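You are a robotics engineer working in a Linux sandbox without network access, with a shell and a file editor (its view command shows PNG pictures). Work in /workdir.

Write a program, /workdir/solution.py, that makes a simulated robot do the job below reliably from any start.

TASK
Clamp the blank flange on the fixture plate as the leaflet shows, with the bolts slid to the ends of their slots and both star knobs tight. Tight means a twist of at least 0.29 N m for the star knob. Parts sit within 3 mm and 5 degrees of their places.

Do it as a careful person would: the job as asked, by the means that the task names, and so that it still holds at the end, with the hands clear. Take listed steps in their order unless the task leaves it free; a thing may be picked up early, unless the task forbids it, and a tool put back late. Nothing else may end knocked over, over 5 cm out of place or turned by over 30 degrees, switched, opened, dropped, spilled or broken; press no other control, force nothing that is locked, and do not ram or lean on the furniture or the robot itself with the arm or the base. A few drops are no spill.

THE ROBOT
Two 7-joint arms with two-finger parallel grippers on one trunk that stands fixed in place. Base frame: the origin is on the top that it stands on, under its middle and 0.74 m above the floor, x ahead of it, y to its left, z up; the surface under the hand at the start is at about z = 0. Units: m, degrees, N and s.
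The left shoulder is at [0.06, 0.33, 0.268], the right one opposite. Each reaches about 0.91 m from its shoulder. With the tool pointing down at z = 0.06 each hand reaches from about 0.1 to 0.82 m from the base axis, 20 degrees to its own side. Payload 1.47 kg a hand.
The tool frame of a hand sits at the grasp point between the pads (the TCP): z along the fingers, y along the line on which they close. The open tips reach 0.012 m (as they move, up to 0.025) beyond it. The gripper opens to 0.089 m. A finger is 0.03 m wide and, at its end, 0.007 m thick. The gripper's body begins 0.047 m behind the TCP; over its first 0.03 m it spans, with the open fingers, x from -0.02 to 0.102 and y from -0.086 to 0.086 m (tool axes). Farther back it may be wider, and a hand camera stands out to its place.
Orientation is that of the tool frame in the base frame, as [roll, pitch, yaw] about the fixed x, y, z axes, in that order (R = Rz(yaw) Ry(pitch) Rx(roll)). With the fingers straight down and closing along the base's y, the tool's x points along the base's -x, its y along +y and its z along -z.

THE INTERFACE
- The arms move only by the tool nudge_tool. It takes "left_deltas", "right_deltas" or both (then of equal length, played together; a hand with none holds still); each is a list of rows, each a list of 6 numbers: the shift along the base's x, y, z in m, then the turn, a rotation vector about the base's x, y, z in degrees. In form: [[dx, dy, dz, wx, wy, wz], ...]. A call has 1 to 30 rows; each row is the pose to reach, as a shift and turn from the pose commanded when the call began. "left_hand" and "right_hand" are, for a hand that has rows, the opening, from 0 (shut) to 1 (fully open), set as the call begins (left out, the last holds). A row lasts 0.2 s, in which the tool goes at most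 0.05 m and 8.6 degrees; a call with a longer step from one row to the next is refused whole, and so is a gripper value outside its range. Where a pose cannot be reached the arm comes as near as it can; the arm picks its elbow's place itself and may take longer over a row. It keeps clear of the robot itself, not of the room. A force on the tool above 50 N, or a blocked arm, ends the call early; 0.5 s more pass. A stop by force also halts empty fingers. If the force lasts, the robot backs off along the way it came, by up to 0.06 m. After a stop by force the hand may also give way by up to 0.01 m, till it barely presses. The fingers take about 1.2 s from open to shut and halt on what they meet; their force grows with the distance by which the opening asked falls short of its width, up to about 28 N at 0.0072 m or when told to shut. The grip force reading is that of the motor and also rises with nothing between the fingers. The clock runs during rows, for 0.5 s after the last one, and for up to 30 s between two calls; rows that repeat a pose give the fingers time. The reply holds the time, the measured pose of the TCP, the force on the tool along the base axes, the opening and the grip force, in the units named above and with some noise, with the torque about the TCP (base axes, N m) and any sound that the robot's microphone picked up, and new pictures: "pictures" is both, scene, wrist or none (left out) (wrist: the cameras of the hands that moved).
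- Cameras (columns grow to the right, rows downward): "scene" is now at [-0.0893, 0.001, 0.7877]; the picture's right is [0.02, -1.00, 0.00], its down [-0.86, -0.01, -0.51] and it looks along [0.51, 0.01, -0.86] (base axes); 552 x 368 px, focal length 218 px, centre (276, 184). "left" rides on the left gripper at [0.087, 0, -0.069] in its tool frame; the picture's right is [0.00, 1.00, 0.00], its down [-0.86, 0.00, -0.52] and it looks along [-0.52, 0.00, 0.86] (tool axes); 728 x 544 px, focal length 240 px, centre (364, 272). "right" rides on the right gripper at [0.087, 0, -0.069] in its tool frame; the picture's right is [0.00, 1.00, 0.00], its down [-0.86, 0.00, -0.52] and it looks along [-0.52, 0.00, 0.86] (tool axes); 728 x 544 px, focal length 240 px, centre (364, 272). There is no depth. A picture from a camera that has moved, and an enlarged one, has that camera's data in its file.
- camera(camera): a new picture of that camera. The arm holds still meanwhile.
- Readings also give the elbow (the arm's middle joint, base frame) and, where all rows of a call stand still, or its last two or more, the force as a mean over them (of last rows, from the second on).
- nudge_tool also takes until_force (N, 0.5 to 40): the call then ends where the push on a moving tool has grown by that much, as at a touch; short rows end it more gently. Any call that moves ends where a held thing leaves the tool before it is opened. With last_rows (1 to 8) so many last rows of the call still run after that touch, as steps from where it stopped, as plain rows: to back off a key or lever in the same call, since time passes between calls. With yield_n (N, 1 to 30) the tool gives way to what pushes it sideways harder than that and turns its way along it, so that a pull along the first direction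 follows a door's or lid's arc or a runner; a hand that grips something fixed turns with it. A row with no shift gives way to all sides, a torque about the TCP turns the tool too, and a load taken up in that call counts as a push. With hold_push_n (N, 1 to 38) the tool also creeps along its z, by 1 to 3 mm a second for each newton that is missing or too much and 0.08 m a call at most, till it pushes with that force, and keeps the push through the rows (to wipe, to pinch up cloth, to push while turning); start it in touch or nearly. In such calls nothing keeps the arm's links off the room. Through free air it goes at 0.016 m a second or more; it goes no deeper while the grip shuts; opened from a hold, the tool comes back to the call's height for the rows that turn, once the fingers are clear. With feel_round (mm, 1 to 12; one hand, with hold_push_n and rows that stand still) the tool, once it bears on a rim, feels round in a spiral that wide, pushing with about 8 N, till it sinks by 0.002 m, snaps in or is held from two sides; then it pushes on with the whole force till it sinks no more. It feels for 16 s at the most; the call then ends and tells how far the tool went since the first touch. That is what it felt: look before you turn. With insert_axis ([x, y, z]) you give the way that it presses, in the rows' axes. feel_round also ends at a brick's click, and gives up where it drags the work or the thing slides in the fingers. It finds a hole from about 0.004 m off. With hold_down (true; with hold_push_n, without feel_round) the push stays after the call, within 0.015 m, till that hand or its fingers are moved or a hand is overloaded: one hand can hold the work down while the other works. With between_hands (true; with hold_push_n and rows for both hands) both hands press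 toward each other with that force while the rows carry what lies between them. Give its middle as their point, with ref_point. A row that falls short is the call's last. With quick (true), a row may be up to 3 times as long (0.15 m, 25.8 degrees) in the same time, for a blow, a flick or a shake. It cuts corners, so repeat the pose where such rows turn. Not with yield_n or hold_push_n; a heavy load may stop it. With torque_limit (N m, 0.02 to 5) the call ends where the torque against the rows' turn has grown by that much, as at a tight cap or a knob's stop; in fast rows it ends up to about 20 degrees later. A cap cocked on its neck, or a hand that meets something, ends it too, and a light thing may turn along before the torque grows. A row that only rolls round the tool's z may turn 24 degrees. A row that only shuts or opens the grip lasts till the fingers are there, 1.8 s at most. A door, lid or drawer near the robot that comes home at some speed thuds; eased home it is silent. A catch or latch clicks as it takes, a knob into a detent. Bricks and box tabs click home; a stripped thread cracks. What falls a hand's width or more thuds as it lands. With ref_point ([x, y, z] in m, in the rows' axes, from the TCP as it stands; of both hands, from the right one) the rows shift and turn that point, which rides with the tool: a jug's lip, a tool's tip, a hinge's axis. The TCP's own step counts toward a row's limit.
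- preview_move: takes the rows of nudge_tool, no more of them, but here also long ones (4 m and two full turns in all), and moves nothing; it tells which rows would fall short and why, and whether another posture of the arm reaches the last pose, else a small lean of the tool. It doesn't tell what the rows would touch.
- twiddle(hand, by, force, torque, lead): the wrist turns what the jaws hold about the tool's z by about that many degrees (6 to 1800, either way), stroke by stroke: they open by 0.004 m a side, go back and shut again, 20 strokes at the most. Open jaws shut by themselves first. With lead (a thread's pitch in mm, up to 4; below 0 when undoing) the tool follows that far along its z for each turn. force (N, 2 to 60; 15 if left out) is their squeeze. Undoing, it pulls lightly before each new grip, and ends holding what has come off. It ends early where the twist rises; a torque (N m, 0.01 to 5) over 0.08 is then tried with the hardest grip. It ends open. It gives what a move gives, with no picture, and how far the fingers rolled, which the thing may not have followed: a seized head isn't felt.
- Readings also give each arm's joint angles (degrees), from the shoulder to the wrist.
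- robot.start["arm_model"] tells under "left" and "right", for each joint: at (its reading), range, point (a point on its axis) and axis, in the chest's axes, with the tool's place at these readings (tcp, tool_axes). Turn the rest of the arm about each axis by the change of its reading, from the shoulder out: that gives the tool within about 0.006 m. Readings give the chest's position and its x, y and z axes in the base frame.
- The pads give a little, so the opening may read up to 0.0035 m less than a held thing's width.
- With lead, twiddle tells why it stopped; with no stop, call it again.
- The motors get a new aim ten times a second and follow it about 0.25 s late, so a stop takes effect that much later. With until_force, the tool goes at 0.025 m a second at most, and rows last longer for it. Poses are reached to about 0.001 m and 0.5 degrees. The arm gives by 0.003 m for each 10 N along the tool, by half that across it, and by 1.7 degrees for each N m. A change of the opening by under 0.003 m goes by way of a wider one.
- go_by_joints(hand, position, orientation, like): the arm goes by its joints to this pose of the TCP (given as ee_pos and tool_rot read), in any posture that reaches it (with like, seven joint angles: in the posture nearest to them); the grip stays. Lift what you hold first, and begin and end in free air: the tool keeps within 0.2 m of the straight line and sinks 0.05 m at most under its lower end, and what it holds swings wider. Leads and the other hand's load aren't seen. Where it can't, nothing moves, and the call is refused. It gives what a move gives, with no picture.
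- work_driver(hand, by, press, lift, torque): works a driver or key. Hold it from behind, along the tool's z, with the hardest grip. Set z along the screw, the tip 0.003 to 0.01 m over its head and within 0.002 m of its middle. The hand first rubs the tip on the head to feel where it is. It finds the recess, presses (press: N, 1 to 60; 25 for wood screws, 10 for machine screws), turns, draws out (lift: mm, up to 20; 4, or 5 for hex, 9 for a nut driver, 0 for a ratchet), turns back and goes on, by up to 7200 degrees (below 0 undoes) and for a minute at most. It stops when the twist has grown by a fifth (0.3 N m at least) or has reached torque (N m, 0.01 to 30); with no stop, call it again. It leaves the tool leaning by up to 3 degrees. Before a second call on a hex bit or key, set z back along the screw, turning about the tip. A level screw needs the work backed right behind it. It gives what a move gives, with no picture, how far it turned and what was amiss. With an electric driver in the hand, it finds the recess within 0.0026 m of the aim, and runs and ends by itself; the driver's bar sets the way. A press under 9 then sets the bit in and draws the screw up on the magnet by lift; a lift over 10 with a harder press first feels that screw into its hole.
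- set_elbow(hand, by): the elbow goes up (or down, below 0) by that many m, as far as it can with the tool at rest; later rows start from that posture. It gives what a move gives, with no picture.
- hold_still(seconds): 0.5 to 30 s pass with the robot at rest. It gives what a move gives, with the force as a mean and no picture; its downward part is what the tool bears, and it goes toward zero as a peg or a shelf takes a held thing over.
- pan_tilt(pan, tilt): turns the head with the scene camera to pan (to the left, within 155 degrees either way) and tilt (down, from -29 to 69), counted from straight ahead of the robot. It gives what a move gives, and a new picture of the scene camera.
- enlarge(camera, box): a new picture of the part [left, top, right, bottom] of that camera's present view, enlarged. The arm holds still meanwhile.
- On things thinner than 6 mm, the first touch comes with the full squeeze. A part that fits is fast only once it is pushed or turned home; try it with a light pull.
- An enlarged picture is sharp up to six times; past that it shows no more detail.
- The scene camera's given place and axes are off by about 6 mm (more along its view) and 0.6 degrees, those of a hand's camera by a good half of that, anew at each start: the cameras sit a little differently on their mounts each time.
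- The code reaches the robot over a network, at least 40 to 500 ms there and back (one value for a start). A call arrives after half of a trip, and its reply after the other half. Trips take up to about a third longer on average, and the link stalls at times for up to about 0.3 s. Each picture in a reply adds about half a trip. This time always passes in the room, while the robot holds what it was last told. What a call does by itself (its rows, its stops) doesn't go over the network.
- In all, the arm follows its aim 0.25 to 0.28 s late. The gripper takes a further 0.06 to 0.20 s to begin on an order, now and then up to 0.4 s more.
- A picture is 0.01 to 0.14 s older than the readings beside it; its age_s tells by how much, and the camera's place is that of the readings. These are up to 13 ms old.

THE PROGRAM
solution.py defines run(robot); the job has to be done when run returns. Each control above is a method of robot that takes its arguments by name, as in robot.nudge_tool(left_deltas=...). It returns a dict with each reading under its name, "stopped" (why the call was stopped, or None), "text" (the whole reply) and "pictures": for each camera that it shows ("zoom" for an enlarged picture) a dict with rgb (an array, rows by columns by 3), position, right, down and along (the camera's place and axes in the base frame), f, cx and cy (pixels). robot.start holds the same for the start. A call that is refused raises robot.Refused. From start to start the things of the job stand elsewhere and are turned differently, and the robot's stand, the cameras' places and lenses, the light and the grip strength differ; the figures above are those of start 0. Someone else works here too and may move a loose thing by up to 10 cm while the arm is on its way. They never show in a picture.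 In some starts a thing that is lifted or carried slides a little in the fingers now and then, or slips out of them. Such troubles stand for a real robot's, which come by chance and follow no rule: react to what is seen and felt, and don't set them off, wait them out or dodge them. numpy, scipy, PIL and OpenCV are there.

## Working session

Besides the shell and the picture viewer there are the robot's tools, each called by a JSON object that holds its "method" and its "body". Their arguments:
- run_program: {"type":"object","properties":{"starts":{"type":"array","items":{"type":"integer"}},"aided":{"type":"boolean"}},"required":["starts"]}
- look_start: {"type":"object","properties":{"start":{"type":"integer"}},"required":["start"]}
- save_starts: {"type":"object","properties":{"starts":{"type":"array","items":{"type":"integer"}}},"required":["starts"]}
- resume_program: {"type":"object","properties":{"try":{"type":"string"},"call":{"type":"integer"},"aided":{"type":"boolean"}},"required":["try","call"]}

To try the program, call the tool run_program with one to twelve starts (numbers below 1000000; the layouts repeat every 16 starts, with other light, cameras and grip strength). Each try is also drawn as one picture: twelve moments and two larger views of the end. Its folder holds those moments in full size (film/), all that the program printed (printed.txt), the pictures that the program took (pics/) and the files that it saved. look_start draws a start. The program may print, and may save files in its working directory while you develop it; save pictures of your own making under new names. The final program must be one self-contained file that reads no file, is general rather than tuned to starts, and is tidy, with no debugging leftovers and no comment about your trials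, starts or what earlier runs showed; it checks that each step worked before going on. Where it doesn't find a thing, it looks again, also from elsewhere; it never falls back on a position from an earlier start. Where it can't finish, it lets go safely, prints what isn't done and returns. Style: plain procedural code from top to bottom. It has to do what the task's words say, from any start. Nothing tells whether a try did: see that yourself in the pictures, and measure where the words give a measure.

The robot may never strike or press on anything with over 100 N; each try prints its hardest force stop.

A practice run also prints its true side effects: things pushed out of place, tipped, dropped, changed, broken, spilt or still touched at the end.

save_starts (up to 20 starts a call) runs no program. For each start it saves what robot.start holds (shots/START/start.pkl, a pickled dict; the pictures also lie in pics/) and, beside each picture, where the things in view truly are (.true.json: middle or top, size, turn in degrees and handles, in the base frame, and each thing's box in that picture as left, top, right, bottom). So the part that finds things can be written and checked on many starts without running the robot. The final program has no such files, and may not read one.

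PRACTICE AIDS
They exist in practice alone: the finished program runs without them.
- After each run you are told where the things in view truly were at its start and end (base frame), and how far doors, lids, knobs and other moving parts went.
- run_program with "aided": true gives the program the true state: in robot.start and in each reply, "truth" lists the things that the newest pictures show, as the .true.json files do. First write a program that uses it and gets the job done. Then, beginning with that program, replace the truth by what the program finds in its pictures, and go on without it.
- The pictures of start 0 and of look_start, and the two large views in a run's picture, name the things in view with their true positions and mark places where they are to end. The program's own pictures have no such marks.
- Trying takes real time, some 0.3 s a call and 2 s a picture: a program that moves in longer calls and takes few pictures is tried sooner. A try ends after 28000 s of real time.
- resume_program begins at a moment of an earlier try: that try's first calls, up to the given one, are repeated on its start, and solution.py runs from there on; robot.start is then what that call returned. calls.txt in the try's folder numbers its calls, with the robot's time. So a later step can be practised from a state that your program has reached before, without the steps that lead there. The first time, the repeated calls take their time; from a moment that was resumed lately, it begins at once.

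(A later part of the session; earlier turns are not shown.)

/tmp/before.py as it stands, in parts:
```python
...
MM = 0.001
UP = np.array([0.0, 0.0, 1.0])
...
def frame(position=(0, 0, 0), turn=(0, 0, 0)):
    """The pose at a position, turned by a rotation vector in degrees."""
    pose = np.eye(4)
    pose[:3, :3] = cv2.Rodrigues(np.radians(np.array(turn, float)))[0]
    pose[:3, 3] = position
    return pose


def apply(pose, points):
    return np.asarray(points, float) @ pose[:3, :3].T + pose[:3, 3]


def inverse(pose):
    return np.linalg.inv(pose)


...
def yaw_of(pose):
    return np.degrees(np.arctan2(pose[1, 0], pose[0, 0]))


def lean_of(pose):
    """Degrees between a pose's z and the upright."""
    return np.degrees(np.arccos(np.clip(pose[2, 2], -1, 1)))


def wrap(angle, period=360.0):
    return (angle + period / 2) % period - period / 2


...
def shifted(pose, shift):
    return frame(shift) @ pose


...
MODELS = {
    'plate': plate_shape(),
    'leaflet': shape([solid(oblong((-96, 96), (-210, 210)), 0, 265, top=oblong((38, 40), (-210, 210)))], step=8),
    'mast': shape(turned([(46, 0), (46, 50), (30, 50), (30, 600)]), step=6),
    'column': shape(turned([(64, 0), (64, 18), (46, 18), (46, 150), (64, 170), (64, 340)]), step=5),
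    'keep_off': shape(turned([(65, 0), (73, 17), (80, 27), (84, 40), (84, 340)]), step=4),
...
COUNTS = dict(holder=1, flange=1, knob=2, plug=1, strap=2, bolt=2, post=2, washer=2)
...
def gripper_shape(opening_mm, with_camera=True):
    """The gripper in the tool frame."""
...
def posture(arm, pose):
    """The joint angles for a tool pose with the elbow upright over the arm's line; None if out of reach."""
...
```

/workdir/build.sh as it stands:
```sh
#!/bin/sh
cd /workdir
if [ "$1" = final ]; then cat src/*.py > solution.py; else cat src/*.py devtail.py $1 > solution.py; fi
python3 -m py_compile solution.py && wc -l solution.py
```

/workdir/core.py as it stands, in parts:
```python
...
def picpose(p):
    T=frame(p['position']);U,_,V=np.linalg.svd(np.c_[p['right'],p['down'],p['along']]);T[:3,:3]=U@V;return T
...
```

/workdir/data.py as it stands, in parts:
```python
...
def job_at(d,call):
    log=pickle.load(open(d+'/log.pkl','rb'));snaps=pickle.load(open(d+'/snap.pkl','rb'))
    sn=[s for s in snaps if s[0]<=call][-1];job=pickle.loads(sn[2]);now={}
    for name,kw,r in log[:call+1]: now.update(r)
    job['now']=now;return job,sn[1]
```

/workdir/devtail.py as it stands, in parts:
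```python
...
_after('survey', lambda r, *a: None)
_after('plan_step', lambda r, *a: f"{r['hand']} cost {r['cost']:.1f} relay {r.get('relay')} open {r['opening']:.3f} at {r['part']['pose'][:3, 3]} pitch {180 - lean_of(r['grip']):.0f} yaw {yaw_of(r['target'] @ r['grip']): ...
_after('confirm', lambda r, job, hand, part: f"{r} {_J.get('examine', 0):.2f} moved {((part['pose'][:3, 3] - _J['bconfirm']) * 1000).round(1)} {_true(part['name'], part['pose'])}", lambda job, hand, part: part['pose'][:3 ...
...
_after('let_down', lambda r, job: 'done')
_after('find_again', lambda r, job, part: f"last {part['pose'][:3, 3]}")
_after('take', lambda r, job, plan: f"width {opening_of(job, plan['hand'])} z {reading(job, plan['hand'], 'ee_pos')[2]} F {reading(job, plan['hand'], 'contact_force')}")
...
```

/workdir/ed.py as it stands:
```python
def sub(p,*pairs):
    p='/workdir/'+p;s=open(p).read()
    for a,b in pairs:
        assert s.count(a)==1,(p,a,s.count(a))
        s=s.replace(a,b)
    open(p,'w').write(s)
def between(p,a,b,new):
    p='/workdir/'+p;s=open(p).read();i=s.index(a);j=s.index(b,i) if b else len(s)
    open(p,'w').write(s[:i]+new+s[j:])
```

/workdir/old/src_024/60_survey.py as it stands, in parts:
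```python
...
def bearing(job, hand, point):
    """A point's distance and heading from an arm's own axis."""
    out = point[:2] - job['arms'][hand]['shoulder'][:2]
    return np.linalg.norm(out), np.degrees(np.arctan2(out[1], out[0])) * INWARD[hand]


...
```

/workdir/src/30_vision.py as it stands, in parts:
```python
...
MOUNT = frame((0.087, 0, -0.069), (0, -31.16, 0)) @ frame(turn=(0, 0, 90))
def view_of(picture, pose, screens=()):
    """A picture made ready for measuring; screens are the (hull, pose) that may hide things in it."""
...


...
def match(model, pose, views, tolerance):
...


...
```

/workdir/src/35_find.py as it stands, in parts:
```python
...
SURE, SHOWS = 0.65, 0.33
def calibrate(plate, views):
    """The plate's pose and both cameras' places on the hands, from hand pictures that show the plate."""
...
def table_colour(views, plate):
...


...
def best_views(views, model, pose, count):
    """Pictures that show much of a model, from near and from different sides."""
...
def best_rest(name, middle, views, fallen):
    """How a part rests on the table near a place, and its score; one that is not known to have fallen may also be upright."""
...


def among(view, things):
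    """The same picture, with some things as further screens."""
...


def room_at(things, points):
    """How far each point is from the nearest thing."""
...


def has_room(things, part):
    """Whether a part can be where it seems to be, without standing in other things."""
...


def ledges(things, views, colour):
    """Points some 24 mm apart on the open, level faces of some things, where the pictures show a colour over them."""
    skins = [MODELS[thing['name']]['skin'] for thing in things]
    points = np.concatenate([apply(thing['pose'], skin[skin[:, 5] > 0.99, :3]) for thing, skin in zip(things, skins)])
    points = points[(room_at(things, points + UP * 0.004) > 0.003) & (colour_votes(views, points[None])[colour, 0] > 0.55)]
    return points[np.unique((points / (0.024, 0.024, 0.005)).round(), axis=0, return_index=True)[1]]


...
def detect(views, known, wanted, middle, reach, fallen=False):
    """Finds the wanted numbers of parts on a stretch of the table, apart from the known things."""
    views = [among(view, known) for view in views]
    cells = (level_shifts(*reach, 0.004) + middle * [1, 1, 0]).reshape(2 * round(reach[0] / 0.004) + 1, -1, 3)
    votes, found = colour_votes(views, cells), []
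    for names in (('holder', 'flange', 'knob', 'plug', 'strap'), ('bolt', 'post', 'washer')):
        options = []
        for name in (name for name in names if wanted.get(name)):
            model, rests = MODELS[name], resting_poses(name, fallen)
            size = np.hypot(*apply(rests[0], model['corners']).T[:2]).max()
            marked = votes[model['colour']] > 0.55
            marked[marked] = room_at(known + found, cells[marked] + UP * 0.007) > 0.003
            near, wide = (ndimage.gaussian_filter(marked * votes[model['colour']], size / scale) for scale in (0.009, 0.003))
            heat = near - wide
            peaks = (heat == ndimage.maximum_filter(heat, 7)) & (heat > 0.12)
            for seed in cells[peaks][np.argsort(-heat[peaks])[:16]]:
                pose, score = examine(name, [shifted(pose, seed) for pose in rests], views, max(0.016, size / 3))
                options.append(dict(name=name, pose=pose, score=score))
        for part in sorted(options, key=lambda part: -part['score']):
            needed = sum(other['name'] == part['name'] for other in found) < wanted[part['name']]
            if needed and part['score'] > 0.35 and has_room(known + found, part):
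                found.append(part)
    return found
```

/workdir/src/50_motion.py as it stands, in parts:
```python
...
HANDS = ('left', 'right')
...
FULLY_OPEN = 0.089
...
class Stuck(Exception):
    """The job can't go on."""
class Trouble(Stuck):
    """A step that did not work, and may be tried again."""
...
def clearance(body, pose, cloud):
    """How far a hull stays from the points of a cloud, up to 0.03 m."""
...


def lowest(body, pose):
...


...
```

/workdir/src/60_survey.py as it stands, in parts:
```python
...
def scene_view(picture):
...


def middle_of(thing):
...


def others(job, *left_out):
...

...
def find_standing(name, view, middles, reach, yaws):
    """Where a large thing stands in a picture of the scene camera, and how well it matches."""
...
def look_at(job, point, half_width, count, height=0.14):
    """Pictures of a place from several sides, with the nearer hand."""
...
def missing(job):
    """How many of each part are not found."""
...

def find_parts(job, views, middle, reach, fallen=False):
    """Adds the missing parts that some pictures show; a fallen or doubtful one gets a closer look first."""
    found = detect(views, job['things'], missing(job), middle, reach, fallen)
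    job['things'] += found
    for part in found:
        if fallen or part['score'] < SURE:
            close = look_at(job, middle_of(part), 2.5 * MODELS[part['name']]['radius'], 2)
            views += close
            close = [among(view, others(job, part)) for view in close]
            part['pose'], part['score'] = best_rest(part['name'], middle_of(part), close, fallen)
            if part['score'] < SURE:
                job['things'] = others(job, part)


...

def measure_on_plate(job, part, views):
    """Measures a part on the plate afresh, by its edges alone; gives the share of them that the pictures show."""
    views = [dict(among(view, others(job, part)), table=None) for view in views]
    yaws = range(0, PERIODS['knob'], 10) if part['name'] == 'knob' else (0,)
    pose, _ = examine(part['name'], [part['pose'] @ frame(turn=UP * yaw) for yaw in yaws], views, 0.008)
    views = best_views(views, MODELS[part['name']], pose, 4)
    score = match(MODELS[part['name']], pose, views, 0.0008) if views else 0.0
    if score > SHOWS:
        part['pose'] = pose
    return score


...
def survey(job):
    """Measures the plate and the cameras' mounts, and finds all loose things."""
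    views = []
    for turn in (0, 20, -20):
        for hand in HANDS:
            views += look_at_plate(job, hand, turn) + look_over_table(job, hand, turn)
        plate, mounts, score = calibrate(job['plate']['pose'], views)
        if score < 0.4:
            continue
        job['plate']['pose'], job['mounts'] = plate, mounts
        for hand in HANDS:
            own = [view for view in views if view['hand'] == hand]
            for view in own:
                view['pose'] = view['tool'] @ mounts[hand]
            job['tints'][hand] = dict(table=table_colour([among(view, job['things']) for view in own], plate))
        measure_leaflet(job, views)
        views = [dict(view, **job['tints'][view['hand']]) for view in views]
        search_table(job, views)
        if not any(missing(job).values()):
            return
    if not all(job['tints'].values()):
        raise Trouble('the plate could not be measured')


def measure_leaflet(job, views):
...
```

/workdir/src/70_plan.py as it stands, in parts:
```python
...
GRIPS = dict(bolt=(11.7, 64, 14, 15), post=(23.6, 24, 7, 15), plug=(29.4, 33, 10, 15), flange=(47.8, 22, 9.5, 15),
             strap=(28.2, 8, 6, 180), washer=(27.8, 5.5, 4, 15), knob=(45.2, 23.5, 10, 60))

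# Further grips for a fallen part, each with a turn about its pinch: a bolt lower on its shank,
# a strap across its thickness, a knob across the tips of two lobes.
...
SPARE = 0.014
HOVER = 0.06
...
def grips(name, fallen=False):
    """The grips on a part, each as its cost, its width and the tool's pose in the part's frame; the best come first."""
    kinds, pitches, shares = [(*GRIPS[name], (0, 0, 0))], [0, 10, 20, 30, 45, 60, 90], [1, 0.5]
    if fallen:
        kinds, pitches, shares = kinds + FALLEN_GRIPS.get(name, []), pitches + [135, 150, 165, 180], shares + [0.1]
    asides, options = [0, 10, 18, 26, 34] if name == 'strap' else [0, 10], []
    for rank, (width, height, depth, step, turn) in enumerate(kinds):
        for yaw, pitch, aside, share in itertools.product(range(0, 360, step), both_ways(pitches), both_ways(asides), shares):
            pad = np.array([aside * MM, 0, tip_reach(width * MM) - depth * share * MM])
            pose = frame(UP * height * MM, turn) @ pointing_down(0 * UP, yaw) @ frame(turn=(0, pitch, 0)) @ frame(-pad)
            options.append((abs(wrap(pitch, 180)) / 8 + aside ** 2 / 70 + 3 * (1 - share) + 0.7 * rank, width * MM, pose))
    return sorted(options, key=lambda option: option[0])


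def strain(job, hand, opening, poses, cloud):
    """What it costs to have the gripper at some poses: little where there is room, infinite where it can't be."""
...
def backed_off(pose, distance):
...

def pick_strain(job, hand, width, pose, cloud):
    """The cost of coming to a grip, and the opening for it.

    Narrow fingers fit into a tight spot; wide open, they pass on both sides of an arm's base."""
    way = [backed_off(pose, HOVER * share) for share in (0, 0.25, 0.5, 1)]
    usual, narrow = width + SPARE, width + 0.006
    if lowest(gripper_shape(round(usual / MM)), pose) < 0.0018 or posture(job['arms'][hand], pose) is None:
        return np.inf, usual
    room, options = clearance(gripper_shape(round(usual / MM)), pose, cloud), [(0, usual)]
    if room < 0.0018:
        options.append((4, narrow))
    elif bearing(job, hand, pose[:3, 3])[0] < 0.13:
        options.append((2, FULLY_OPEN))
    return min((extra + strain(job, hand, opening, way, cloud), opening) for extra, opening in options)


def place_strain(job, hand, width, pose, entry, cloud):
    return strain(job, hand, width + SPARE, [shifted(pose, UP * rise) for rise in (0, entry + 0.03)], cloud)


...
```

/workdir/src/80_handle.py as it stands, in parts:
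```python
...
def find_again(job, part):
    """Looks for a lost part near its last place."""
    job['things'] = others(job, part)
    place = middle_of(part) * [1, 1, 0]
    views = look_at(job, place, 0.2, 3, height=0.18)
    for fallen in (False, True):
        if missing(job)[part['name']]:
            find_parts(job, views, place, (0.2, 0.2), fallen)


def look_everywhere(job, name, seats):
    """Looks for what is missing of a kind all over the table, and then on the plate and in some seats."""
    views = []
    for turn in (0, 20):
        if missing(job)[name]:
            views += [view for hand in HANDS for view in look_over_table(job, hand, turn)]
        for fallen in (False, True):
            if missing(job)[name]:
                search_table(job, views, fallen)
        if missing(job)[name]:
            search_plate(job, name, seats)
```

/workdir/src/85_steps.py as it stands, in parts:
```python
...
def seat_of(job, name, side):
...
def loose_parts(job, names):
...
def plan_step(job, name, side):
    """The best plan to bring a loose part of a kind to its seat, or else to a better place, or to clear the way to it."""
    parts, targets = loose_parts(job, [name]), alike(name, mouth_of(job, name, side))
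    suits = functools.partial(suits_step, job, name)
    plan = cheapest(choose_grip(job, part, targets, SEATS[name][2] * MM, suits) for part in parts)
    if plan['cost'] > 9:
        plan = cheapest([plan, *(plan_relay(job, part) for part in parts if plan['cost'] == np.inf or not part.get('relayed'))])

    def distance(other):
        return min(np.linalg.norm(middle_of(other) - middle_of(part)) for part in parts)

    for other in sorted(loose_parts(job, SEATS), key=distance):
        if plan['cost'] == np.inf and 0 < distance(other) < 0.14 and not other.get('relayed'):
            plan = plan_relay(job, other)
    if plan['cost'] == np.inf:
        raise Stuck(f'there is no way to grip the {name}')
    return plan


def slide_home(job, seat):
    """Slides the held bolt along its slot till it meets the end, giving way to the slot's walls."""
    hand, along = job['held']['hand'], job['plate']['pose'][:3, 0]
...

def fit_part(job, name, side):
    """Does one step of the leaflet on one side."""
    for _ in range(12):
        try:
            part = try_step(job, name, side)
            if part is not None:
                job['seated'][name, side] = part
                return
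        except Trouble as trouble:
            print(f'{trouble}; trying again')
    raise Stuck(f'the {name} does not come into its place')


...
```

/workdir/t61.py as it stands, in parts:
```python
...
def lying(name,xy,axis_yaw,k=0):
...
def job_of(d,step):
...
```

```bash
cd /workdir; cat > rp.py <<'EOF'
from data import *
ARMS=job_at('runs/032_start4001',60)[0]['arms']
def files_of(d): return sorted((f for f in glob.glob(d+'/pics/*.png') if not f.split('/')[-1].startswith('000')),key=lambda f:int(f.split('/')[-1].split('_')[0]))
def num(f): return int(f.split('/')[-1].split('_')[0])
def load(f,hand=None,job=None,opening=89):
    p=dict(json.load(open(f[:-4]+'.json')),rgb=np.array(Image.open(f).convert('RGB')))
    if 'scene' in f.split('/')[-1]: return scene_view(p)
    tool=picpose(p)@inverse(MOUNT);hand=hand or f[:-4].split('_')[-1]
    v=dict(view_of(p,tool@(job['mounts'][hand] if job else MOUNT),[(gripper_shape(opening,with_camera=False),tool)]),hand=hand,tool=tool,n=num(f))
    return dict(v,**job['tints'][hand]) if job else v
def surveyed(d):
    """job (without parts) and survey views of any run folder"""
    import os
    F=files_of(d);first=next(i for i,f in enumerate(F) if 'zoom' in f)
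    cache=f'/tmp/sv_{d.split("/")[-1]}.pkl'
    if not os.path.exists(cache):
        job=dict(arms=ARMS,things=[dict(name='mast',pose=frame())]+[dict(name='column',pose=frame(a['shoulder']*[1,1,0])) for a in ARMS.values()],seated={},tints={})
        view=load([f for f in F if 'scene' in f][-1])
        plate,_=find_standing('plate',view,[(0.35,y,0) for y in np.linspace(-0.4,0.4,5)],(0.16,0.1),range(-20,21,4))
        leaflet,_=find_standing('leaflet',view,[apply(plate,(0.3,y,0)) for y in np.linspace(-0.3,0.3,5)],(0.16,0.08),range(-32,33,4))
        job['plate'],job['leaflet']=dict(name='plate',pose=plate),dict(name='leaflet',pose=leaflet);job['things']+=[job['plate'],job['leaflet']]
        views=[load(f) for f in F[:first] if 'scene' not in f][:20]
        job['plate']['pose'],job['mounts'],score=calibrate(plate,views)
        for h in HANDS:
            own=[v for v in views if v['hand']==h]
            for v in own: v['pose']=v['tool']@job['mounts'][h]
            job['tints'][h]=dict(table=table_colour([among(v,job['things']) for v in own],job['plate']['pose']))
        measure_leaflet(job,views);pickle.dump(job,open(cache,'wb'))
    job=pickle.load(open(cache,'rb'))
    return job,[load(f,job=job) for f in [f for f in F[:first] if 'scene' not in f][:20]]
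EOF
cat > t64.py <<'EOF'
from rp import *
import rp,core,data
d=sys.argv[1];job,V=surveyed(d)
more=dict(COUNTS,bolt=5,post=5,washer=5,strap=4,knob=4,plug=3)
F=detect(V,job['things'],more,apply(job['plate']['pose'],(0,-0.04,0)),(0.34,0.62))
for p in F:
    W=best_views([among(v,job['things']) for v in V],MODELS[p['name']],p['pose'],4)
    print(p['name'],p['pose'][:2,3].round(3),f"{p['score']:.2f}",[(v['n'],round(float(np.linalg.norm(v['pose'][:3,3]-middle_of(p))),2),round(float(match(MODELS[p['name']],p['pose'],[v],0.002)),2)) for v in W])
EOF
time OMP_NUM_THREADS=1 python3 t64.py runs/034_start5015
```

```text
flange [0.436 0.15 ] 1.13 [(24, 0.37, 0.75), (34, 0.41, 0.76), (14, 0.5, 0.63), (28, 0.45, 0.8)]
holder [0.265 0.069] 1.07 [(34, 0.28, 0.9), (31, 0.31, 0.91), (53, 0.48, 0.7), (16, 0.39, 0.27)]
strap [ 0.331 -0.517] 1.04 [(57, 0.26, 0.75), (48, 0.38, 0.69), (60, 0.4, 0.61), (55, 0.41, 0.66)]
strap [ 0.277 -0.775] 0.92 [(55, 0.53, 0.61), (60, 0.62, 0.58), (53, 0.75, 0.54), (57, 0.37, 0.67)]
plug [0.1   0.088] 0.90 [(34, 0.25, 0.87), (31, 0.37, 0.6), (14, 0.47, 0.4), (53, 0.56, 0.47)]
knob [ 0.307 -0.657] 0.86 [(57, 0.29, 0.67), (48, 0.5, 0.53), (55, 0.45, 0.53), (60, 0.51, 0.51)]
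knob [ 0.108 -0.474] 0.72 [(57, 0.34, 0.56), (16, 0.41, 0.58), (62, 0.52, 0.28), (19, 0.45, 0.46)]
bolt [ 0.186 -0.269] 1.17 [(48, 0.18, 0.67), (40, 0.19, 0.68), (16, 0.27, 0.42), (62, 0.34, 0.42)]
bolt [ 0.446 -0.177] 1.08 [(19, 0.15, 0.63), (16, 0.15, 0.56), (24, 0.48, 0.51), (11, 0.23, 0.32)]
bolt [ 0.688 -0.834] 1.02 []
washer [ 0.244 -0.453] 0.88 [(57, 0.29, 0.75), (16, 0.31, 0.39), (48, 0.32, 0.62), (55, 0.45, 0.52)]
post [ 0.168 -0.135] 0.75 [(19, 0.26, 0.41), (62, 0.28, 0.32), (14, 0.27, 0.3), (24, 0.54, 0.26)]
post [ 0.09  -0.107] 0.73 [(62, 0.27, 0.53), (60, 0.39, 0.29), (24, 0.57, 0.28), (16, 0.39, 0.16)]
washer [ 0.177 -0.611] 0.56 [(57, 0.32, 0.66), (19, 0.53, 0.2), (60, 0.51, 0.4), (28, 1.16, 0.2)]
post [ 0.252 -0.459] 0.38 [(57, 0.27, 0.54), (48, 0.32, -0.0), (60, 0.36, -0.01), (55, 0.43, 0.1)]
real	0m56.665s
user	0m54.343s
sys	0m2.537s
```

```bash
cd /workdir; python3 -c "
from scipy.spatial.transform import Rotation as R
print((R.from_euler('y',-90,degrees=True)*R.from_euler('z',90,degrees=True)).as_rotvec(degrees=True))"
cat > /tmp/e.py <<'EOF'
from ed import *
sub('src/35_find.py',
('''def ledges(things''','''def has_footing(things, part):
    """Whether a part has room on the table, where even a thin thing under its middle is in the way."""
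    foot = apply(part['pose'], MODELS[part['name']]['middle']) * [1, 1, 0] + UP * 0.004
    return room_at(things, foot[None])[0] > 0.003 and has_room(things, part)


def ledges(things'''),
('''    """Finds the wanted numbers of parts on a stretch of the table, apart from the known things."""
''','''    """Finds the wanted numbers of parts on a stretch of the table, apart from the known things.

    What shows in one picture only gets a lower score."""
'''),
('''                options.append(dict(name=name, pose=pose, score=score))
''','''                options.append(dict(name=name, pose=pose, score=score * (0, 0.6, 1)[len(best_views(views, model, pose, 2))]))
'''),
("has_room(known + found, part):","has_footing(known + found, part):"))
between('src/60_survey.py','def find_parts(','def measure_on_plate(','''def look_closer(job, part, views, fallen):
    """Measures a part on the table from close by, adding the pictures to some others; tells whether it is really there."""
    close = look_at(job, middle_of(part), 2.5 * MODELS[part['name']]['radius'], 2)
    views += close
    pose, score = best_rest(part['name'], middle_of(part), [among(view, others(job, part)) for view in close], fallen)
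    if score < SURE or not has_footing(others(job, part), dict(part, pose=pose)):
        return False
    part['pose'] = pose
    return True


def find_parts(job, views, middle, reach, fallen=False, trusted=np.inf):
    """Adds the missing parts that some pictures show; each gets a closer look first, unless it has a trusted score."""
    ruled_out = []
    for _ in range(3):
        found = detect(views, job['things'] + ruled_out, missing(job), middle, reach, fallen)
        job['things'] += found
        false = [part for part in found if part['score'] < trusted and not look_closer(job, part, views, fallen)]
        job['things'] = others(job, *false)
        ruled_out += false
        if not false:
            return


def search_table(job, views, **options):
    find_parts(job, views, apply(job['plate']['pose'], (0, -0.04, 0)), (0.34, 0.62), **options)


''')
sub('src/60_survey.py',("        search_table(job, views)\n","        search_table(job, views, trusted=SURE)\n"))
sub('src/80_handle.py',("search_table(job, views, fallen)","search_table(job, views, fallen=fallen)"),
("find_parts(job, views, place, (0.2, 0.2), fallen)","find_parts(job, views, place, (0.26, 0.26), fallen)"))
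between('src/70_plan.py','# Further grips for a fallen part','SPARE = ','''# Further grips for a fallen part, each with a turn about its pinch: a bolt lower on its shank or by its head, a
# strap across its thickness, a knob across the tips of two lobes; and, for what lies along a wall, by both ends.
END_ON = (-69.28, -69.28, 69.28)
FALLEN_GRIPS = dict(
    bolt=[(11.7, 44, 14, 15, (0, 0, 0)), (11.7, 24, 14, 15, (0, 0, 0)), (23.6, 4, 6, 90, (0, 0, 0)), (78, 39, 3, 180, END_ON)],
    post=[(38.8, 19.4, 6, 180, END_ON)], plug=[(46, 23, 9, 180, END_ON)],
    strap=[(14, 7, 6, 180, (90, 0, 0))], knob=[(49.6, 23.5, 10, 60, (0, 0, 30))])
''')
between('src/70_plan.py','def pick_strain(','def place_strain(','''def pick_strain(job, hand, width, pose, cloud):
    """The cost of coming to a grip, and the opening for it.

    Narrow fingers may pass close by what lies next to the part; wide open, they pass on both sides of an arm's base."""
    way = [backed_off(pose, HOVER * share) for share in (0, 0.25, 0.5, 1)]
    usual, narrow = width + SPARE, width + 0.006
    if lowest(gripper_shape(round(usual / MM)), pose) < 0.0018 or posture(job['arms'][hand], pose) is None:
        return np.inf, usual
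    options, beside = [(0, usual, cloud)], np.linalg.norm(cloud - pose[:3, 3], axis=1) < width / 2 + 0.045
    if clearance(gripper_shape(round(usual / MM)), pose, cloud[beside]) < 0.004:
        if all(clearance(gripper_shape(round(narrow / MM)), point, cloud[beside]) > 0.0012 for point in way):
            options.append((5, narrow, cloud[~beside]))
    elif bearing(job, hand, pose[:3, 3])[0] < 0.13:
        options.append((2, FULLY_OPEN, cloud))
    return min((extra + strain(job, hand, opening, way, points), opening) for extra, opening, points in options)


''')
EOF
PYTHONPATH=. python3 /tmp/e.py; sed -n 1,32p src/70_plan.py
cat > t65.py <<'EOF'
# parts that have come to rest against something: how often is there a plan?
from t61 import *
seed=int(sys.argv[1]);N=int(sys.argv[2]);rng=np.random.default_rng(seed)
for i in range(N):
    d=sorted(glob.glob('runs/032_*'))[rng.integers(8)];name=['bolt','post','plug','post','plug','bolt','strap','knob','washer'][i%9]
    job=job_of(d,(name,0+(1 if name=='plug' else -1)));part=loose_parts(job,[name])[0];rest=others(job,part)
    P=job['plate']['pose']
    while True:
        flush=rng.random()<0.5
        yaw=yaw_of(P)+(90*rng.integers(4) if flush else rng.uniform(0,360));xy=P[:2,3]+rng.uniform(-1,1,2)*[0.2,0.32]
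        if name in('strap','washer'): pose=frame((*xy,0),UP*yaw)
        else: pose=lying(name,xy,yaw,rng.integers(2) if name=='knob' else 0)
        go=yaw+90*rng.choice([-1,1]) if name in('post','plug') or flush else rng.uniform(0,360)
        step=np.array([np.cos(np.radians(go)),np.sin(np.radians(go)),0]);C=MODELS[name]['corners'];C=np.r_[C,MODELS[name]['skin'][:,:3]]
        r=room_at(rest,apply(pose,C)).min()
        if r<0.002: continue
        moved=0
        while r>0.0006 and moved<0.15:
            pose=shifted(pose,step*r);moved+=r;r=room_at(rest,apply(pose,C)).min()
        if moved<0.15: break
    part['pose']=pose;touch=min(rest,key=lambda t:room_at([t],apply(pose,C)).min())['name']
    t=time.time();seq=[]
    for k in range(4):
        try: plan=plan_step(job,name,1 if name=='plug' else -1)
        except Stuck: seq.append('NONE');break
        seq.append(f"{plan['part']['name']} w{plan['width']*1000:.0f}+{(plan['opening']-plan['width'])*1000:.0f} c{plan['cost']:.0f} {'relay%.0f'%lean_of(plan['target']) if plan.get('relay') else 'direct'}")
        if plan['part'] is part: break
        plan['part']['pose']=plan['target'];plan['part']['relayed']=True
    print(seed,i,d[-4:],name,'flush' if flush else 'skew','at',touch,middle_of(part)[:2].round(3),f'yaw {wrap(yaw):.0f}','|',' > '.join(seq),f'{time.time()-t:.0f}s',flush=True)
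EOF
export OMP_NUM_THREADS=1; python3 t61.py | head -3; (timeout 500 python3 t65.py 1 27 > /tmp/p1.txt 2>&1 & timeout 500 python3 t65.py 2 27 > /tmp/p2.txt 2>&1; wait); cat /tmp/p1.txt /tmp/p2.txt
```

```text
[-69.2820323 -69.2820323  69.2820323]


# ---------------------------------------------------------------- choosing a grip

# In mm and degrees: the width between the pads, the height of the pinch on the part, how far the
# finger tips reach past the pinch, and the step between the tool's yaws on the part.
GRIPS = dict(bolt=(11.7, 64, 14, 15), post=(23.6, 24, 7, 15), plug=(29.4, 33, 10, 15), flange=(47.8, 22, 9.5, 15),
             strap=(28.2, 8, 6, 180), washer=(27.8, 5.5, 4, 15), knob=(45.2, 23.5, 10, 60))

# Further grips for a fallen part, each with a turn about its pinch: a bolt lower on its shank or by its head, a
# strap across its thickness, a knob across the tips of two lobes; and, for what lies along a wall, by both ends.
END_ON = (-69.28, -69.28, 69.28)
FALLEN_GRIPS = dict(
    bolt=[(11.7, 44, 14, 15, (0, 0, 0)), (11.7, 24, 14, 15, (0, 0, 0)), (23.6, 4, 6, 90, (0, 0, 0)), (78, 39, 3, 180, END_ON)],
    post=[(38.8, 19.4, 6, 180, END_ON)], plug=[(46, 23, 9, 180, END_ON)],
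    strap=[(14, 7, 6, 180, (90, 0, 0))], knob=[(49.6, 23.5, 10, 60, (0, 0, 30))])
SPARE = 0.014
HOVER = 0.06
TIGHT_SPOT = -0.003


def both_ways(amounts):
    return sorted({*amounts, *(-amount for amount in amounts)}, key=abs)


@functools.cache
def grips(name, fallen=False):
    """The grips on a part, each as its cost, its width and the tool's pose in the part's frame; the best come first."""
    kinds, pitches, shares = [(*GRIPS[name], (0, 0, 0))], [0, 10, 20, 30, 45, 60, 90], [1, 0.5]
    if fallen:
        kinds, pitches, shares = kinds + FALLEN_GRIPS.get(name, []), pitches + [135, 150, 165, 180], shares + [0.1]
    asides, options = [0, 10, 18, 26, 34] if name == 'strap' else [0, 10], []
gap 0.0013429284104693323 0.002723838339376023
bolt cost 18.4 left open 38 pitch 60 pick lean 35 place lean 35 to 95 tcp [-22.   0.   5.] 13.813363552093506
washer cost 10.2 right open 42 pitch 0 pick lean 0 place lean 0 to 0 tcp [-9.  5. 27.] 6.73146390914917
1 0 4003 bolt skew at strap [ 0.361 -0.374] yaw 147 | bolt w78+14 c13 relay95 16s
1 1 4004 post skew at leaflet [0.504 0.071] yaw 119 | post w39+6 c15 relay90 14s
1 2 4003 plug flush at plate [ 0.24  -0.182] yaw 90 | plug w46+14 c11 relay90 15s
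1 3 4000 post flush at flange [0.407 0.377] yaw -90 | post w24+14 c11 direct 5s
1 4 4007 plug skew at plate [ 0.228 -0.085] yaw -30 | plug w29+6 c24 relay90 15s
1 5 4003 bolt skew at holder [0.24 0.15] yaw -122 | bolt w12+14 c18 relay0 14s
1 6 4006 strap flush at plate [ 0.367 -0.145] yaw -90 | strap w28+14 c1 direct 0s
1 7 4003 knob flush at plate [ 0.308 -0.204] yaw 0 | knob w50+14 c3 direct 1s
1 8 4006 washer skew at holder [0.307 0.298] yaw -125 | washer w28+14 c3 direct 4s
1 9 4003 bolt flush at knob [ 0.328 -0.28 ] yaw 90 | bolt w78+14 c10 relay95 15s
1 10 4000 post skew at leaflet [0.516 0.245] yaw -81 | post w39+14 c10 relay90 8s
1 11 4005 plug skew at knob [ 0.455 -0.246] yaw -112 | plug w29+6 c14 direct 9s
1 12 4000 post flush at leaflet [0.504 0.086] yaw -90 | post w39+14 c10 relay90 10s
1 13 4001 plug flush at plate [0.19 0.11] yaw 90 | plug w46+14 c10 relay90 14s
1 14 4003 bolt flush at post [0.202 0.061] yaw 0 | bolt w12+14 c20 relay95 15s
1 15 4005 strap skew at plate [ 0.247 -0.115] yaw 100 | strap w28+14 c1 direct 0s
1 16 4001 knob flush at column [0.128 0.272] yaw 180 | NONE 6s
1 17 4002 washer flush at column [0.137 0.324] yaw -90 | NONE 8s
1 18 4004 bolt flush at knob [ 0.148 -0.073] yaw 180 | bolt w78+14 c13 relay95 14s
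1 19 4001 post flush at column [ 0.115 -0.27 ] yaw 180 | washer w28+14 c12 relay0 > knob w45+14 c9 relay0 > NONE 31s
1 20 4004 plug flush at knob [ 0.268 -0.097] yaw 90 | plug w46+14 c9 relay90 12s
1 21 4007 post skew at leaflet [ 0.519 -0.118] yaw -77 | post w39+14 c11 relay90 8s
1 22 4005 plug flush at column [0.137 0.368] yaw -90 | plug w46+43 c26 relay90 9s
1 23 4003 bolt skew at leaflet [ 0.454 -0.288] yaw 126 | bolt w12+14 c12 direct 7s
1 24 4005 strap skew at plate [ 0.211 -0.056] yaw 24 | strap w28+14 c1 direct 0s
1 25 4005 knob flush at column [0.083 0.248] yaw 90 | NONE 4s
1 26 4002 washer skew at leaflet [0.492 0.359] yaw 19 | washer w28+14 c3 direct 2s
2 0 4006 bolt flush at plate [0.345 0.253] yaw -180 | bolt w78+14 c11 relay95 17s
2 1 4006 post flush at holder [0.225 0.316] yaw 90 | post w39+14 c13 relay90 11s
2 2 4004 plug flush at flange [0.499 0.431] yaw 180 | plug w46+14 c9 relay90 12s
2 3 4003 post flush at leaflet [0.511 0.135] yaw 0 | post w39+14 c16 relay90 13s
2 4 4000 plug skew at strap [ 0.465 -0.21 ] yaw -48 | plug w46+14 c11 relay90 18s
2 5 4006 bolt flush at holder [0.327 0.278] yaw 0 | bolt w12+14 c19 relay0 12s
2 6 4000 strap flush at plate [0.435 0.239] yaw 180 | strap w28+14 c3 direct 0s
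2 7 4006 knob flush at plate [0.432 0.222] yaw -180 | knob w50+14 c15 relay0 4s
2 8 4002 washer flush at leaflet [ 0.523 -0.03 ] yaw 0 | knob w45+14 c6 relay0 > NONE 19s
2 9 4002 bolt flush at plate [0.243 0.079] yaw -90 | bolt w78+14 c12 relay95 11s
2 10 4000 post skew at plate [ 0.407 -0.104] yaw 127 | washer w28+6 c13 relay0 > NONE 25s
2 11 4007 plug flush at knob [ 0.261 -0.64 ] yaw -180 | plug w29+14 c9 direct 2s
2 12 4006 post flush at plate [ 0.427 -0.027] yaw 90 | post w39+14 c11 relay90 11s
2 13 4003 plug skew at leaflet [0.521 0.139] yaw 175 | plug w46+14 c16 relay90 14s
2 14 4005 bolt skew at plate [ 0.456 -0.018] yaw -30 | bolt w12+14 c17 relay95 15s
2 15 4001 strap flush at leaflet [0.444 0.208] yaw 90 | NONE 5s
2 16 4004 knob skew at plate [0.434 0.185] yaw 73 | knob w50+14 c15 relay0 8s
2 17 4005 washer skew at plate [0.314 0.247] yaw 73 | washer w28+14 c6 direct 5s
2 18 4003 bolt flush at plate [ 0.243 -0.059] yaw 90 | bolt w78+14 c12 relay95 13s
2 19 4001 post skew at washer [ 0.184 -0.169] yaw -127 | post w39+14 c14 relay90 14s
2 20 4006 plug skew at holder [0.261 0.265] yaw -57 | plug w29+14 c25 relay90 13s
2 21 4006 post skew at washer [ 0.453 -0.223] yaw -91 | post w24+14 c20 relay0 9s
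2 22 4005 plug flush at column [0.117 0.261] yaw 90 | NONE 10s
2 23 4005 bolt flush at post [0.464 0.107] yaw -180 | bolt w24+14 c17 relay95 18s
2 24 4001 strap flush at leaflet [0.448 0.141] yaw 90 | NONE 5s
2 25 4007 knob flush at plate [ 0.417 -0.056] yaw -180 | knob w50+14 c2 direct 0s
2 26 4000 washer flush at mast [0.042 0.043] yaw 90 | NONE 7s
```

```bash
cd /workdir; cat > /tmp/e.py <<'EOF'
from ed import *
between('src/70_plan.py','# Further grips for a fallen part','SPARE = ','''# Further grips for a fallen part, each with a turn about its pinch and a cost: a bolt lower on its shank or by its
# head, a strap across its thickness, a knob across the tips of two lobes; and, for what lies along a wall, by both ends.
ACROSS, END_ON = (0, 0, 0), (-69.28, -69.28, 69.28)
FALLEN_GRIPS = dict(
    bolt=[(11.7, 44, 14, 15, ACROSS, 0.7), (11.7, 24, 14, 15, ACROSS, 1.4),
          (23.6, 4, 6, 90, ACROSS, 5), (78, 39, 3, 180, END_ON, 20)],
    post=[(38.8, 19.4, 6, 180, END_ON, 14)],
    plug=[(46, 23, 9, 180, END_ON, 14)],
    strap=[(14, 7, 6, 180, (90, 0, 0), 0.7)],
    knob=[(49.6, 23.5, 10, 60, (0, 0, 30), 0.7)])
''')
sub('src/70_plan.py',
("[(*GRIPS[name], (0, 0, 0))]","[(*GRIPS[name], ACROSS, 0)]"),
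("    for rank, (width, height, depth, step, turn) in enumerate(kinds):","    for width, height, depth, step, turn, cost in kinds:"),
("(abs(wrap(pitch, 180)) / 8 + aside ** 2 / 70 + 3 * (1 - share) + 0.7 * rank, width","(cost + abs(wrap(pitch, 180)) / 8 + aside ** 2 / 70 + 3 * (1 - share), width"))
sub('src/85_steps.py',
("""    if plan['cost'] == np.inf:
        raise Stuck(f'there is no way to grip the {name}')
    return plan
""","""    if plan['cost'] == np.inf:
        job['refused'].clear()
        for part in parts:
            part['lost'] = True
        raise Trouble(f'there is no way to grip the {name}')
    return plan
"""))
sub('src/90_run.py' if 'def fit_part' in open('src/90_run.py').read() else 'src/85_steps.py',
('''    """Does one step of the leaflet on one side."""
    for _ in range(12):''','''    """Does one step of the leaflet on one side."""
    for _ in range(16):'''))
EOF
PYTHONPATH=. python3 /tmp/e.py; cat drop3.py; cat > t66.py <<'EOF'
# replay of the 5010 search with the new detection
from rp import *
d='runs/034_start5010';job,V=surveyed(d)
job['things']+=detect(V,job['things'],COUNTS,apply(job['plate']['pose'],(0,-0.04,0)),(0.34,0.62))
known=[t for t in job['things'] if t['name'] not in('post','bolt')]+[dict(name=n,pose=seat_of(job,n,s)) for n,s in(('bolt',1),('bolt',-1),('post',1))]
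for nums,hand,place in (((241,243,245),'left',(0.34,0.042,0)),((257,259,261),'right',(0.478,-0.164,0))):
    W=[load(f'{d}/pics/{n}_zoom.png',hand,job) for n in nums]
    for fallen in (False,True):
        t=time.time();print(nums,fallen,[(middle_of(p).round(3),round(p['score'],2)) for p in detect(W,known,dict(post=3),np.array(place),(0.26,0.26),fallen)],round(time.time()-t))
EOF
export OMP_NUM_THREADS=1; (python3 t66.py > /tmp/p1.txt 2>&1 & python3 t64.py runs/034_start5015 > /tmp/p2.txt 2>&1; wait); cat /tmp/p1.txt; cut -c1-40 /tmp/p2.txt
```

```text
# ---- deliberate drops on the table, each followed by the recovery alone
STEPS = [(name, 1) for name in ('knob', 'strap', 'knob', 'knob', 'strap', 'knob', 'plug', 'knob')]
_COUNT = [0]


def _tip_over(job, name, rng):
    part = min(loose_parts(job, [name]), key=lambda p: abs(bearing(job, nearer_hand(job, middle_of(p)), middle_of(p))[0] - 0.38))
    plan = plan_relay(job, part)
    take(job, plan)
    lift(job)
    hand = plan['hand']
    spots = np.concatenate(open_spots(job, part))
    for _ in range(60):
        spot = spots[rng.integers(len(spots))]
        turn = (rng.uniform(70, 88) * rng.choice([-1, 1]), 0, 0) if name == 'strap' else (0, rng.uniform(60, 115), 0)
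        tool = pointing_down(spot, rng.uniform(0, 360)) @ frame(turn=turn)
        tool = shifted(tool, (spot - (tool @ inverse(job['held']['grip']))[:3, 3]) * [1, 1, 0])
        tool = shifted(tool, UP * (0.008 - underside(job, hand, tool)))
        if travel(job, hand, tool, 0.004):
            break
    part['pose'], job['held'] = held_pose(job), None
    set_fingers(job, hand, opening_of(job, hand) + 0.03)
    glide(job, hand, shifted(backed_off(tool_pose(job, hand), 0.03), UP * 0.02))
    glide(job, hand, shifted(tool_pose(job, hand), UP * 0.08))
    _p('DROPPED', name, np.round(turn), 'from', part['pose'][2, 3].round(3))
    part['lost'] = True


def fit_part(job, name, side):
    job['seated']['knob', 1] = dict(name='knob', pose=frame((0, 0, -1)))
    job['seated']['bolt', 1] = dict(name='bolt', pose=shifted(seat_of(job, 'bolt', 1), -UP))
    _COUNT[0] += 1
    if _COUNT[0] > len(STEPS):
        return
    _snap(job, name, side)
    rng = np.random.default_rng([int(job['robot'].start['left_ee_pos'][0] * 1e4), _COUNT[0]])
    try:
        recover(job, name, side)
        _tip_over(job, name, rng)
    except Stuck as e:
        print('could not drop', name, e)
    story = []
    for _ in range(8):
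        try:
            recover(job, name, side)
            bad = [p for p in loose_parts(job, [name]) if has_fallen(p) or lowest(MODELS[name], p['pose']) > 0.004]
            if not bad:
                story.append('upright')
                break
            story.append(f"{lean_of(bad[0]['pose']):.0f}")
            plan = plan_relay(job, bad[0])
            if plan['cost'] == np.inf:
                raise Stuck('no grip')
            _p('relay', plan['hand'], f"cost {plan['cost']:.1f} width {plan['width']} pick lean {180 - lean_of(bad[0]['pose'] @ plan['grip']):.0f} to {lean_of(plan['target']):.0f}")
            story.append(f"->{lean_of(plan['target']):.0f}")
            bring(job, plan)
            plan['part']['lost' if has_fallen(plan['part']) else 'relayed'] = True
            if not has_fallen(plan['part']):
                plan['part']['lost'] = True
        except Trouble as e:
            story.append(f'({e})')
        except Stuck as e:
            story.append(f'STUCK {e}')
            job['things'] = [t for t in job['things'] if not (t['name'] == name and has_fallen(t))]
            COUNTS[name] = sum(t['name'] == name for t in job['things'])
            break
    print(name, ' '.join(story))
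    _p('STORY', name, ' '.join(story))
(241, 243, 245) False [(array([0.146, 0.024, 0.019]), np.float64(0.51))] 3
(241, 243, 245) True [(array([0.135, 0.023, 0.012]), np.float64(0.82))] 6
(257, 259, 261) False [] 2
(257, 259, 261) True [] 5
flange [0.436 0.15 ] 1.13 [(24, 0.37, 0.
holder [0.265 0.069] 1.07 [(34, 0.28, 0.
strap [ 0.331 -0.517] 1.04 [(57, 0.26, 0
strap [ 0.277 -0.775] 0.92 [(55, 0.53, 0
plug [0.1   0.088] 0.90 [(34, 0.25, 0.87
knob [ 0.307 -0.657] 0.86 [(57, 0.29, 0.
knob [ 0.108 -0.474] 0.72 [(57, 0.34, 0.
bolt [ 0.186 -0.269] 1.17 [(48, 0.18, 0.
bolt [ 0.446 -0.177] 1.08 [(19, 0.15, 0.
washer [ 0.244 -0.453] 0.88 [(57, 0.29, 
post [ 0.168 -0.135] 0.75 [(19, 0.26, 0.
post [ 0.09  -0.107] 0.73 [(62, 0.27, 0.
washer [ 0.177 -0.611] 0.56 [(57, 0.32, 
```

```bash
cd /workdir; sed -i "s/^_after('find_again'/_after('look_closer', lambda r, job, part, views, fallen: f\"{r} {part['name']} {middle_of(part)} {_true(part['name'], part['pose'])}\")\n_after('best_rest', lambda r, *a: f'{r[1]:.2f}')\n_after('find_again'/; s/open {r\['opening'\]:.3f} at/width {r['width']:.3f} open {r['opening']:.3f} to {lean_of(r['target']):.0f} at/" devtail.py; ./build.sh
```

```text
1918 solution.py
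```

{"method": "run_program", "body": {"starts": [5009,5010,5015,5025], "aided": true}}

```text
start 5009: the program ran to its end; ended at 982 s after 552 calls; force stops 0; side effects: none; picture: runs/035_start5009/film.png
truly, at the start (base frame, m): centring plug middle [0.209, 0.253, 0.023], turned -155.0 degrees; blank flange middle [0.092, 0.166, 0.016], turned -165.0 degrees; heel post middle [0.317, 0.424, 0.02], turned 14.0 degrees; slot bolt middle [0.159, -0.101, 0.039], turned 178.0 degrees; clamp strap middle [0.342, -0.191, 0.007], turned -143.0 degrees; thick washer middle [0.156, -0.019, 0.004], turned -170.0 degrees; heel post middle [0.302, 0.289, 0.02], turned 121.0 degrees; slot bolt middle [0.263, -0.157, 0.039], turned 85.0 degrees; clamp strap middle [0.092, 0.018, 0.007], turned -74.0 degrees; thick washer middle [0.179, -0.198, 0.004], turned 176.0 degrees; star knob middle [0.245, -0.296, 0.015], turned -90.0 degrees; star knob middle [0.237, -0.458, 0.015], turned -48.0 degrees; leaflet middle [0.557, 0.11, 0.133], turned -86.0 degrees; pin holder middle [0.215, 0.37, 0.011], turned -90.0 degrees
truly, at the end (base frame, m): centring plug middle [0.29, 0.07, 0.043], turned -121.0 degrees; blank flange middle [0.29, 0.07, 0.06], turned -134.0 degrees; heel post middle [0.29, 0.198, 0.042], turned -76.0 degrees; slot bolt middle [0.29, -0.017, 0.052], turned 176.0 degrees; clamp strap middle [0.29, 0.166, 0.061], turned 89.0 degrees; thick washer middle [0.29, 0.157, 0.072], turned -172.0 degrees; heel post middle [0.29, -0.058, 0.042], turned 60.0 degrees; slot bolt middle [0.289, 0.157, 0.052], turned 86.0 degrees; clamp strap middle [0.289, -0.026, 0.061], turned -88.0 degrees; star knob middle [0.29, -0.017, 0.091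], turned -101.0 degrees; star knob middle [0.29, 0.157, 0.091], turned -2.0 degrees
the bolt is not where it was; trying again
the strap is not where it was; trying again
The flange is clamped and both knobs are tight.
cpu 256 MB 376

start 5010: the program ran to its end; ended at 1339 s after 615 calls; force stops 0; side effects: none; picture: runs/035_start5010/film.png
truly, at the start (base frame, m): centring plug middle [0.34, 0.403, 0.023], turned 103.0 degrees; blank flange middle [0.395, 0.532, 0.016], turned -1.0 degrees; heel post middle [0.145, 0.175, 0.02], turned -36.0 degrees; slot bolt middle [0.427, -0.168, 0.039], turned -138.0 degrees; clamp strap middle [0.258, -0.202, 0.007], turned 120.0 degrees; thick washer middle [0.352, -0.245, 0.004], turned -88.0 degrees; heel post middle [0.427, 0.306, 0.02], turned 123.0 degrees; slot bolt middle [0.148, -0.194, 0.039], turned -84.0 degrees; clamp strap middle [0.568, -0.148, 0.007], turned -172.0 degrees; thick washer middle [0.478, -0.164, 0.004], turned 28.0 degrees; star knob middle [0.388, -0.056, 0.015], turned 151.0 degrees; star knob middle [0.195, -0.329, 0.015], turned 96.0 degrees; leaflet middle [0.594, 0.191, 0.133], turned -92.0 degrees; pin holder middle [0.265, 0.47, 0.011], turned -90.0 degrees
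truly, at the end (base frame, m): centring plug middle [0.34, 0.17, 0.043], turned 75.0 degrees; blank flange middle [0.34, 0.17, 0.06], turned -65.0 degrees; heel post middle [0.34, 0.042, 0.042], turned -7.0 degrees; slot bolt middle [0.34, 0.257, 0.052], turned -3.0 degrees; clamp strap middle [0.34, 0.074, 0.061], turned -89.0 degrees; thick washer middle [0.34, 0.083, 0.072], turned -25.0 degrees; heel post middle [0.34, 0.298, 0.042], turned 34.0 degrees; clamp strap middle [0.34, 0.265, 0.061], turned 90.0 degrees; thick washer middle [0.34, 0.257, 0.072], turned 86.0 degrees; star knob middle [0.34, 0.257, 0.091], turned 73.0 degrees; star knob middle [0.339, 0.083, 0.091], turned -104.0 degrees; pin holder middle [0.265, 0.47, 0.011], turned -90.0 degrees
the bolt is not where it was; trying again
the strap is not where it was; trying again
the knob is not where it was; trying again
The flange is clamped and both knobs are tight.
cpu 298 MB 369

start 5015: the program ran to its end; ended at 1169 s after 573 calls; force stops 0; side effects: none; picture: runs/035_start5015/film.png
truly, at the start (base frame, m): centring plug middle [0.101, 0.089, 0.023], turned -61.0 degrees; blank flange middle [0.437, 0.15, 0.016], turned -115.0 degrees; heel post middle [0.089, -0.107, 0.02], turned -10.0 degrees; slot bolt middle [0.446, -0.176, 0.039], turned 168.0 degrees; clamp strap middle [0.276, -0.775, 0.007], turned 117.0 degrees; thick washer middle [0.243, -0.453, 0.004], turned -70.0 degrees; heel post middle [0.169, -0.134, 0.02], turned -10.0 degrees; slot bolt middle [0.187, -0.269, 0.039], turned -7.0 degrees; clamp strap middle [0.33, -0.517, 0.007], turned 67.0 degrees; thick washer middle [0.176, -0.612, 0.004], turned 178.0 degrees; star knob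 middle [0.107, -0.473, 0.015], turned 35.0 degrees; star knob middle [0.307, -0.657, 0.015], turned -15.0 degrees; pin holder middle [0.265, 0.07, 0.011], turned -90.0 degrees; leaflet middle [0.6, -0.331, 0.133], turned -97.0 degrees
truly, at the end (base frame, m): centring plug middle [0.34, -0.23, 0.043], turned 90.0 degrees; blank flange middle [0.34, -0.23, 0.06], turned -143.0 degrees; heel post middle [0.34, -0.102, 0.042], turned -35.0 degrees; slot bolt middle [0.34, -0.143, 0.052], turned 177.0 degrees; clamp strap middle [0.34, -0.135, 0.061], turned 89.0 degrees; thick washer middle [0.34, -0.317, 0.072], turned 53.0 degrees; heel post middle [0.34, -0.358, 0.042], turned 129.0 degrees; clamp strap middle [0.34, -0.325, 0.061], turned -90.0 degrees; thick washer middle [0.34, -0.143, 0.072], turned -63.0 degrees; star knob middle [0.339, -0.317, 0.091], turned 79.0 degrees; star knob middle [0.34, -0.143, 0.091], turned 7.0 degrees
the post is not where it was; trying again
the flange is not where it was; trying again
The flange is clamped and both knobs are tight.
cpu 258 MB 379

start 5025: the program ran to its end; ended at 1034 s after 520 calls; force stops 0; side effects: none; picture: runs/035_start5025/film.png
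truly, at the start (base frame, m): centring plug middle [0.209, 0.253, 0.023], turned -155.0 degrees; blank flange middle [0.092, 0.166, 0.016], turned -165.0 degrees; heel post middle [0.317, 0.424, 0.02], turned 14.0 degrees; slot bolt middle [0.159, -0.101, 0.039], turned 178.0 degrees; clamp strap middle [0.343, -0.191, 0.007], turned -143.0 degrees; thick washer middle [0.157, -0.019, 0.004], turned -170.0 degrees; heel post middle [0.302, 0.289, 0.02], turned 121.0 degrees; slot bolt middle [0.263, -0.157, 0.039], turned 85.0 degrees; clamp strap middle [0.092, 0.018, 0.007], turned -74.0 degrees; thick washer middle [0.179, -0.198, 0.004], turned 176.0 degrees; star knob middle [0.245, -0.296, 0.015], turned -90.0 degrees; star knob middle [0.237, -0.458, 0.015], turned -48.0 degrees; leaflet middle [0.557, 0.11, 0.133], turned -86.0 degrees; pin holder middle [0.215, 0.37, 0.011], turned -90.0 degrees
truly, at the end (base frame, m): centring plug middle [0.29, 0.07, 0.043], turned -124.0 degrees; blank flange middle [0.29, 0.07, 0.06], turned -134.0 degrees; heel post middle [0.29, 0.198, 0.042], turned -75.0 degrees; clamp strap middle [0.29, 0.166, 0.061], turned 89.0 degrees; thick washer middle [0.29, 0.157, 0.072], turned -172.0 degrees; heel post middle [0.29, -0.058, 0.042], turned 68.0 degrees; slot bolt middle [0.289, 0.157, 0.052], turned 87.0 degrees; clamp strap middle [0.29, -0.026, 0.061], turned -90.0 degrees; star knob middle [0.29, -0.017, 0.091], turned 98.0 degrees; star knob middle [0.289, 0.157, 0.091], turned 9.0 degrees
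The flange is clamped and both knobs are tight.
cpu 253 MB 369
```

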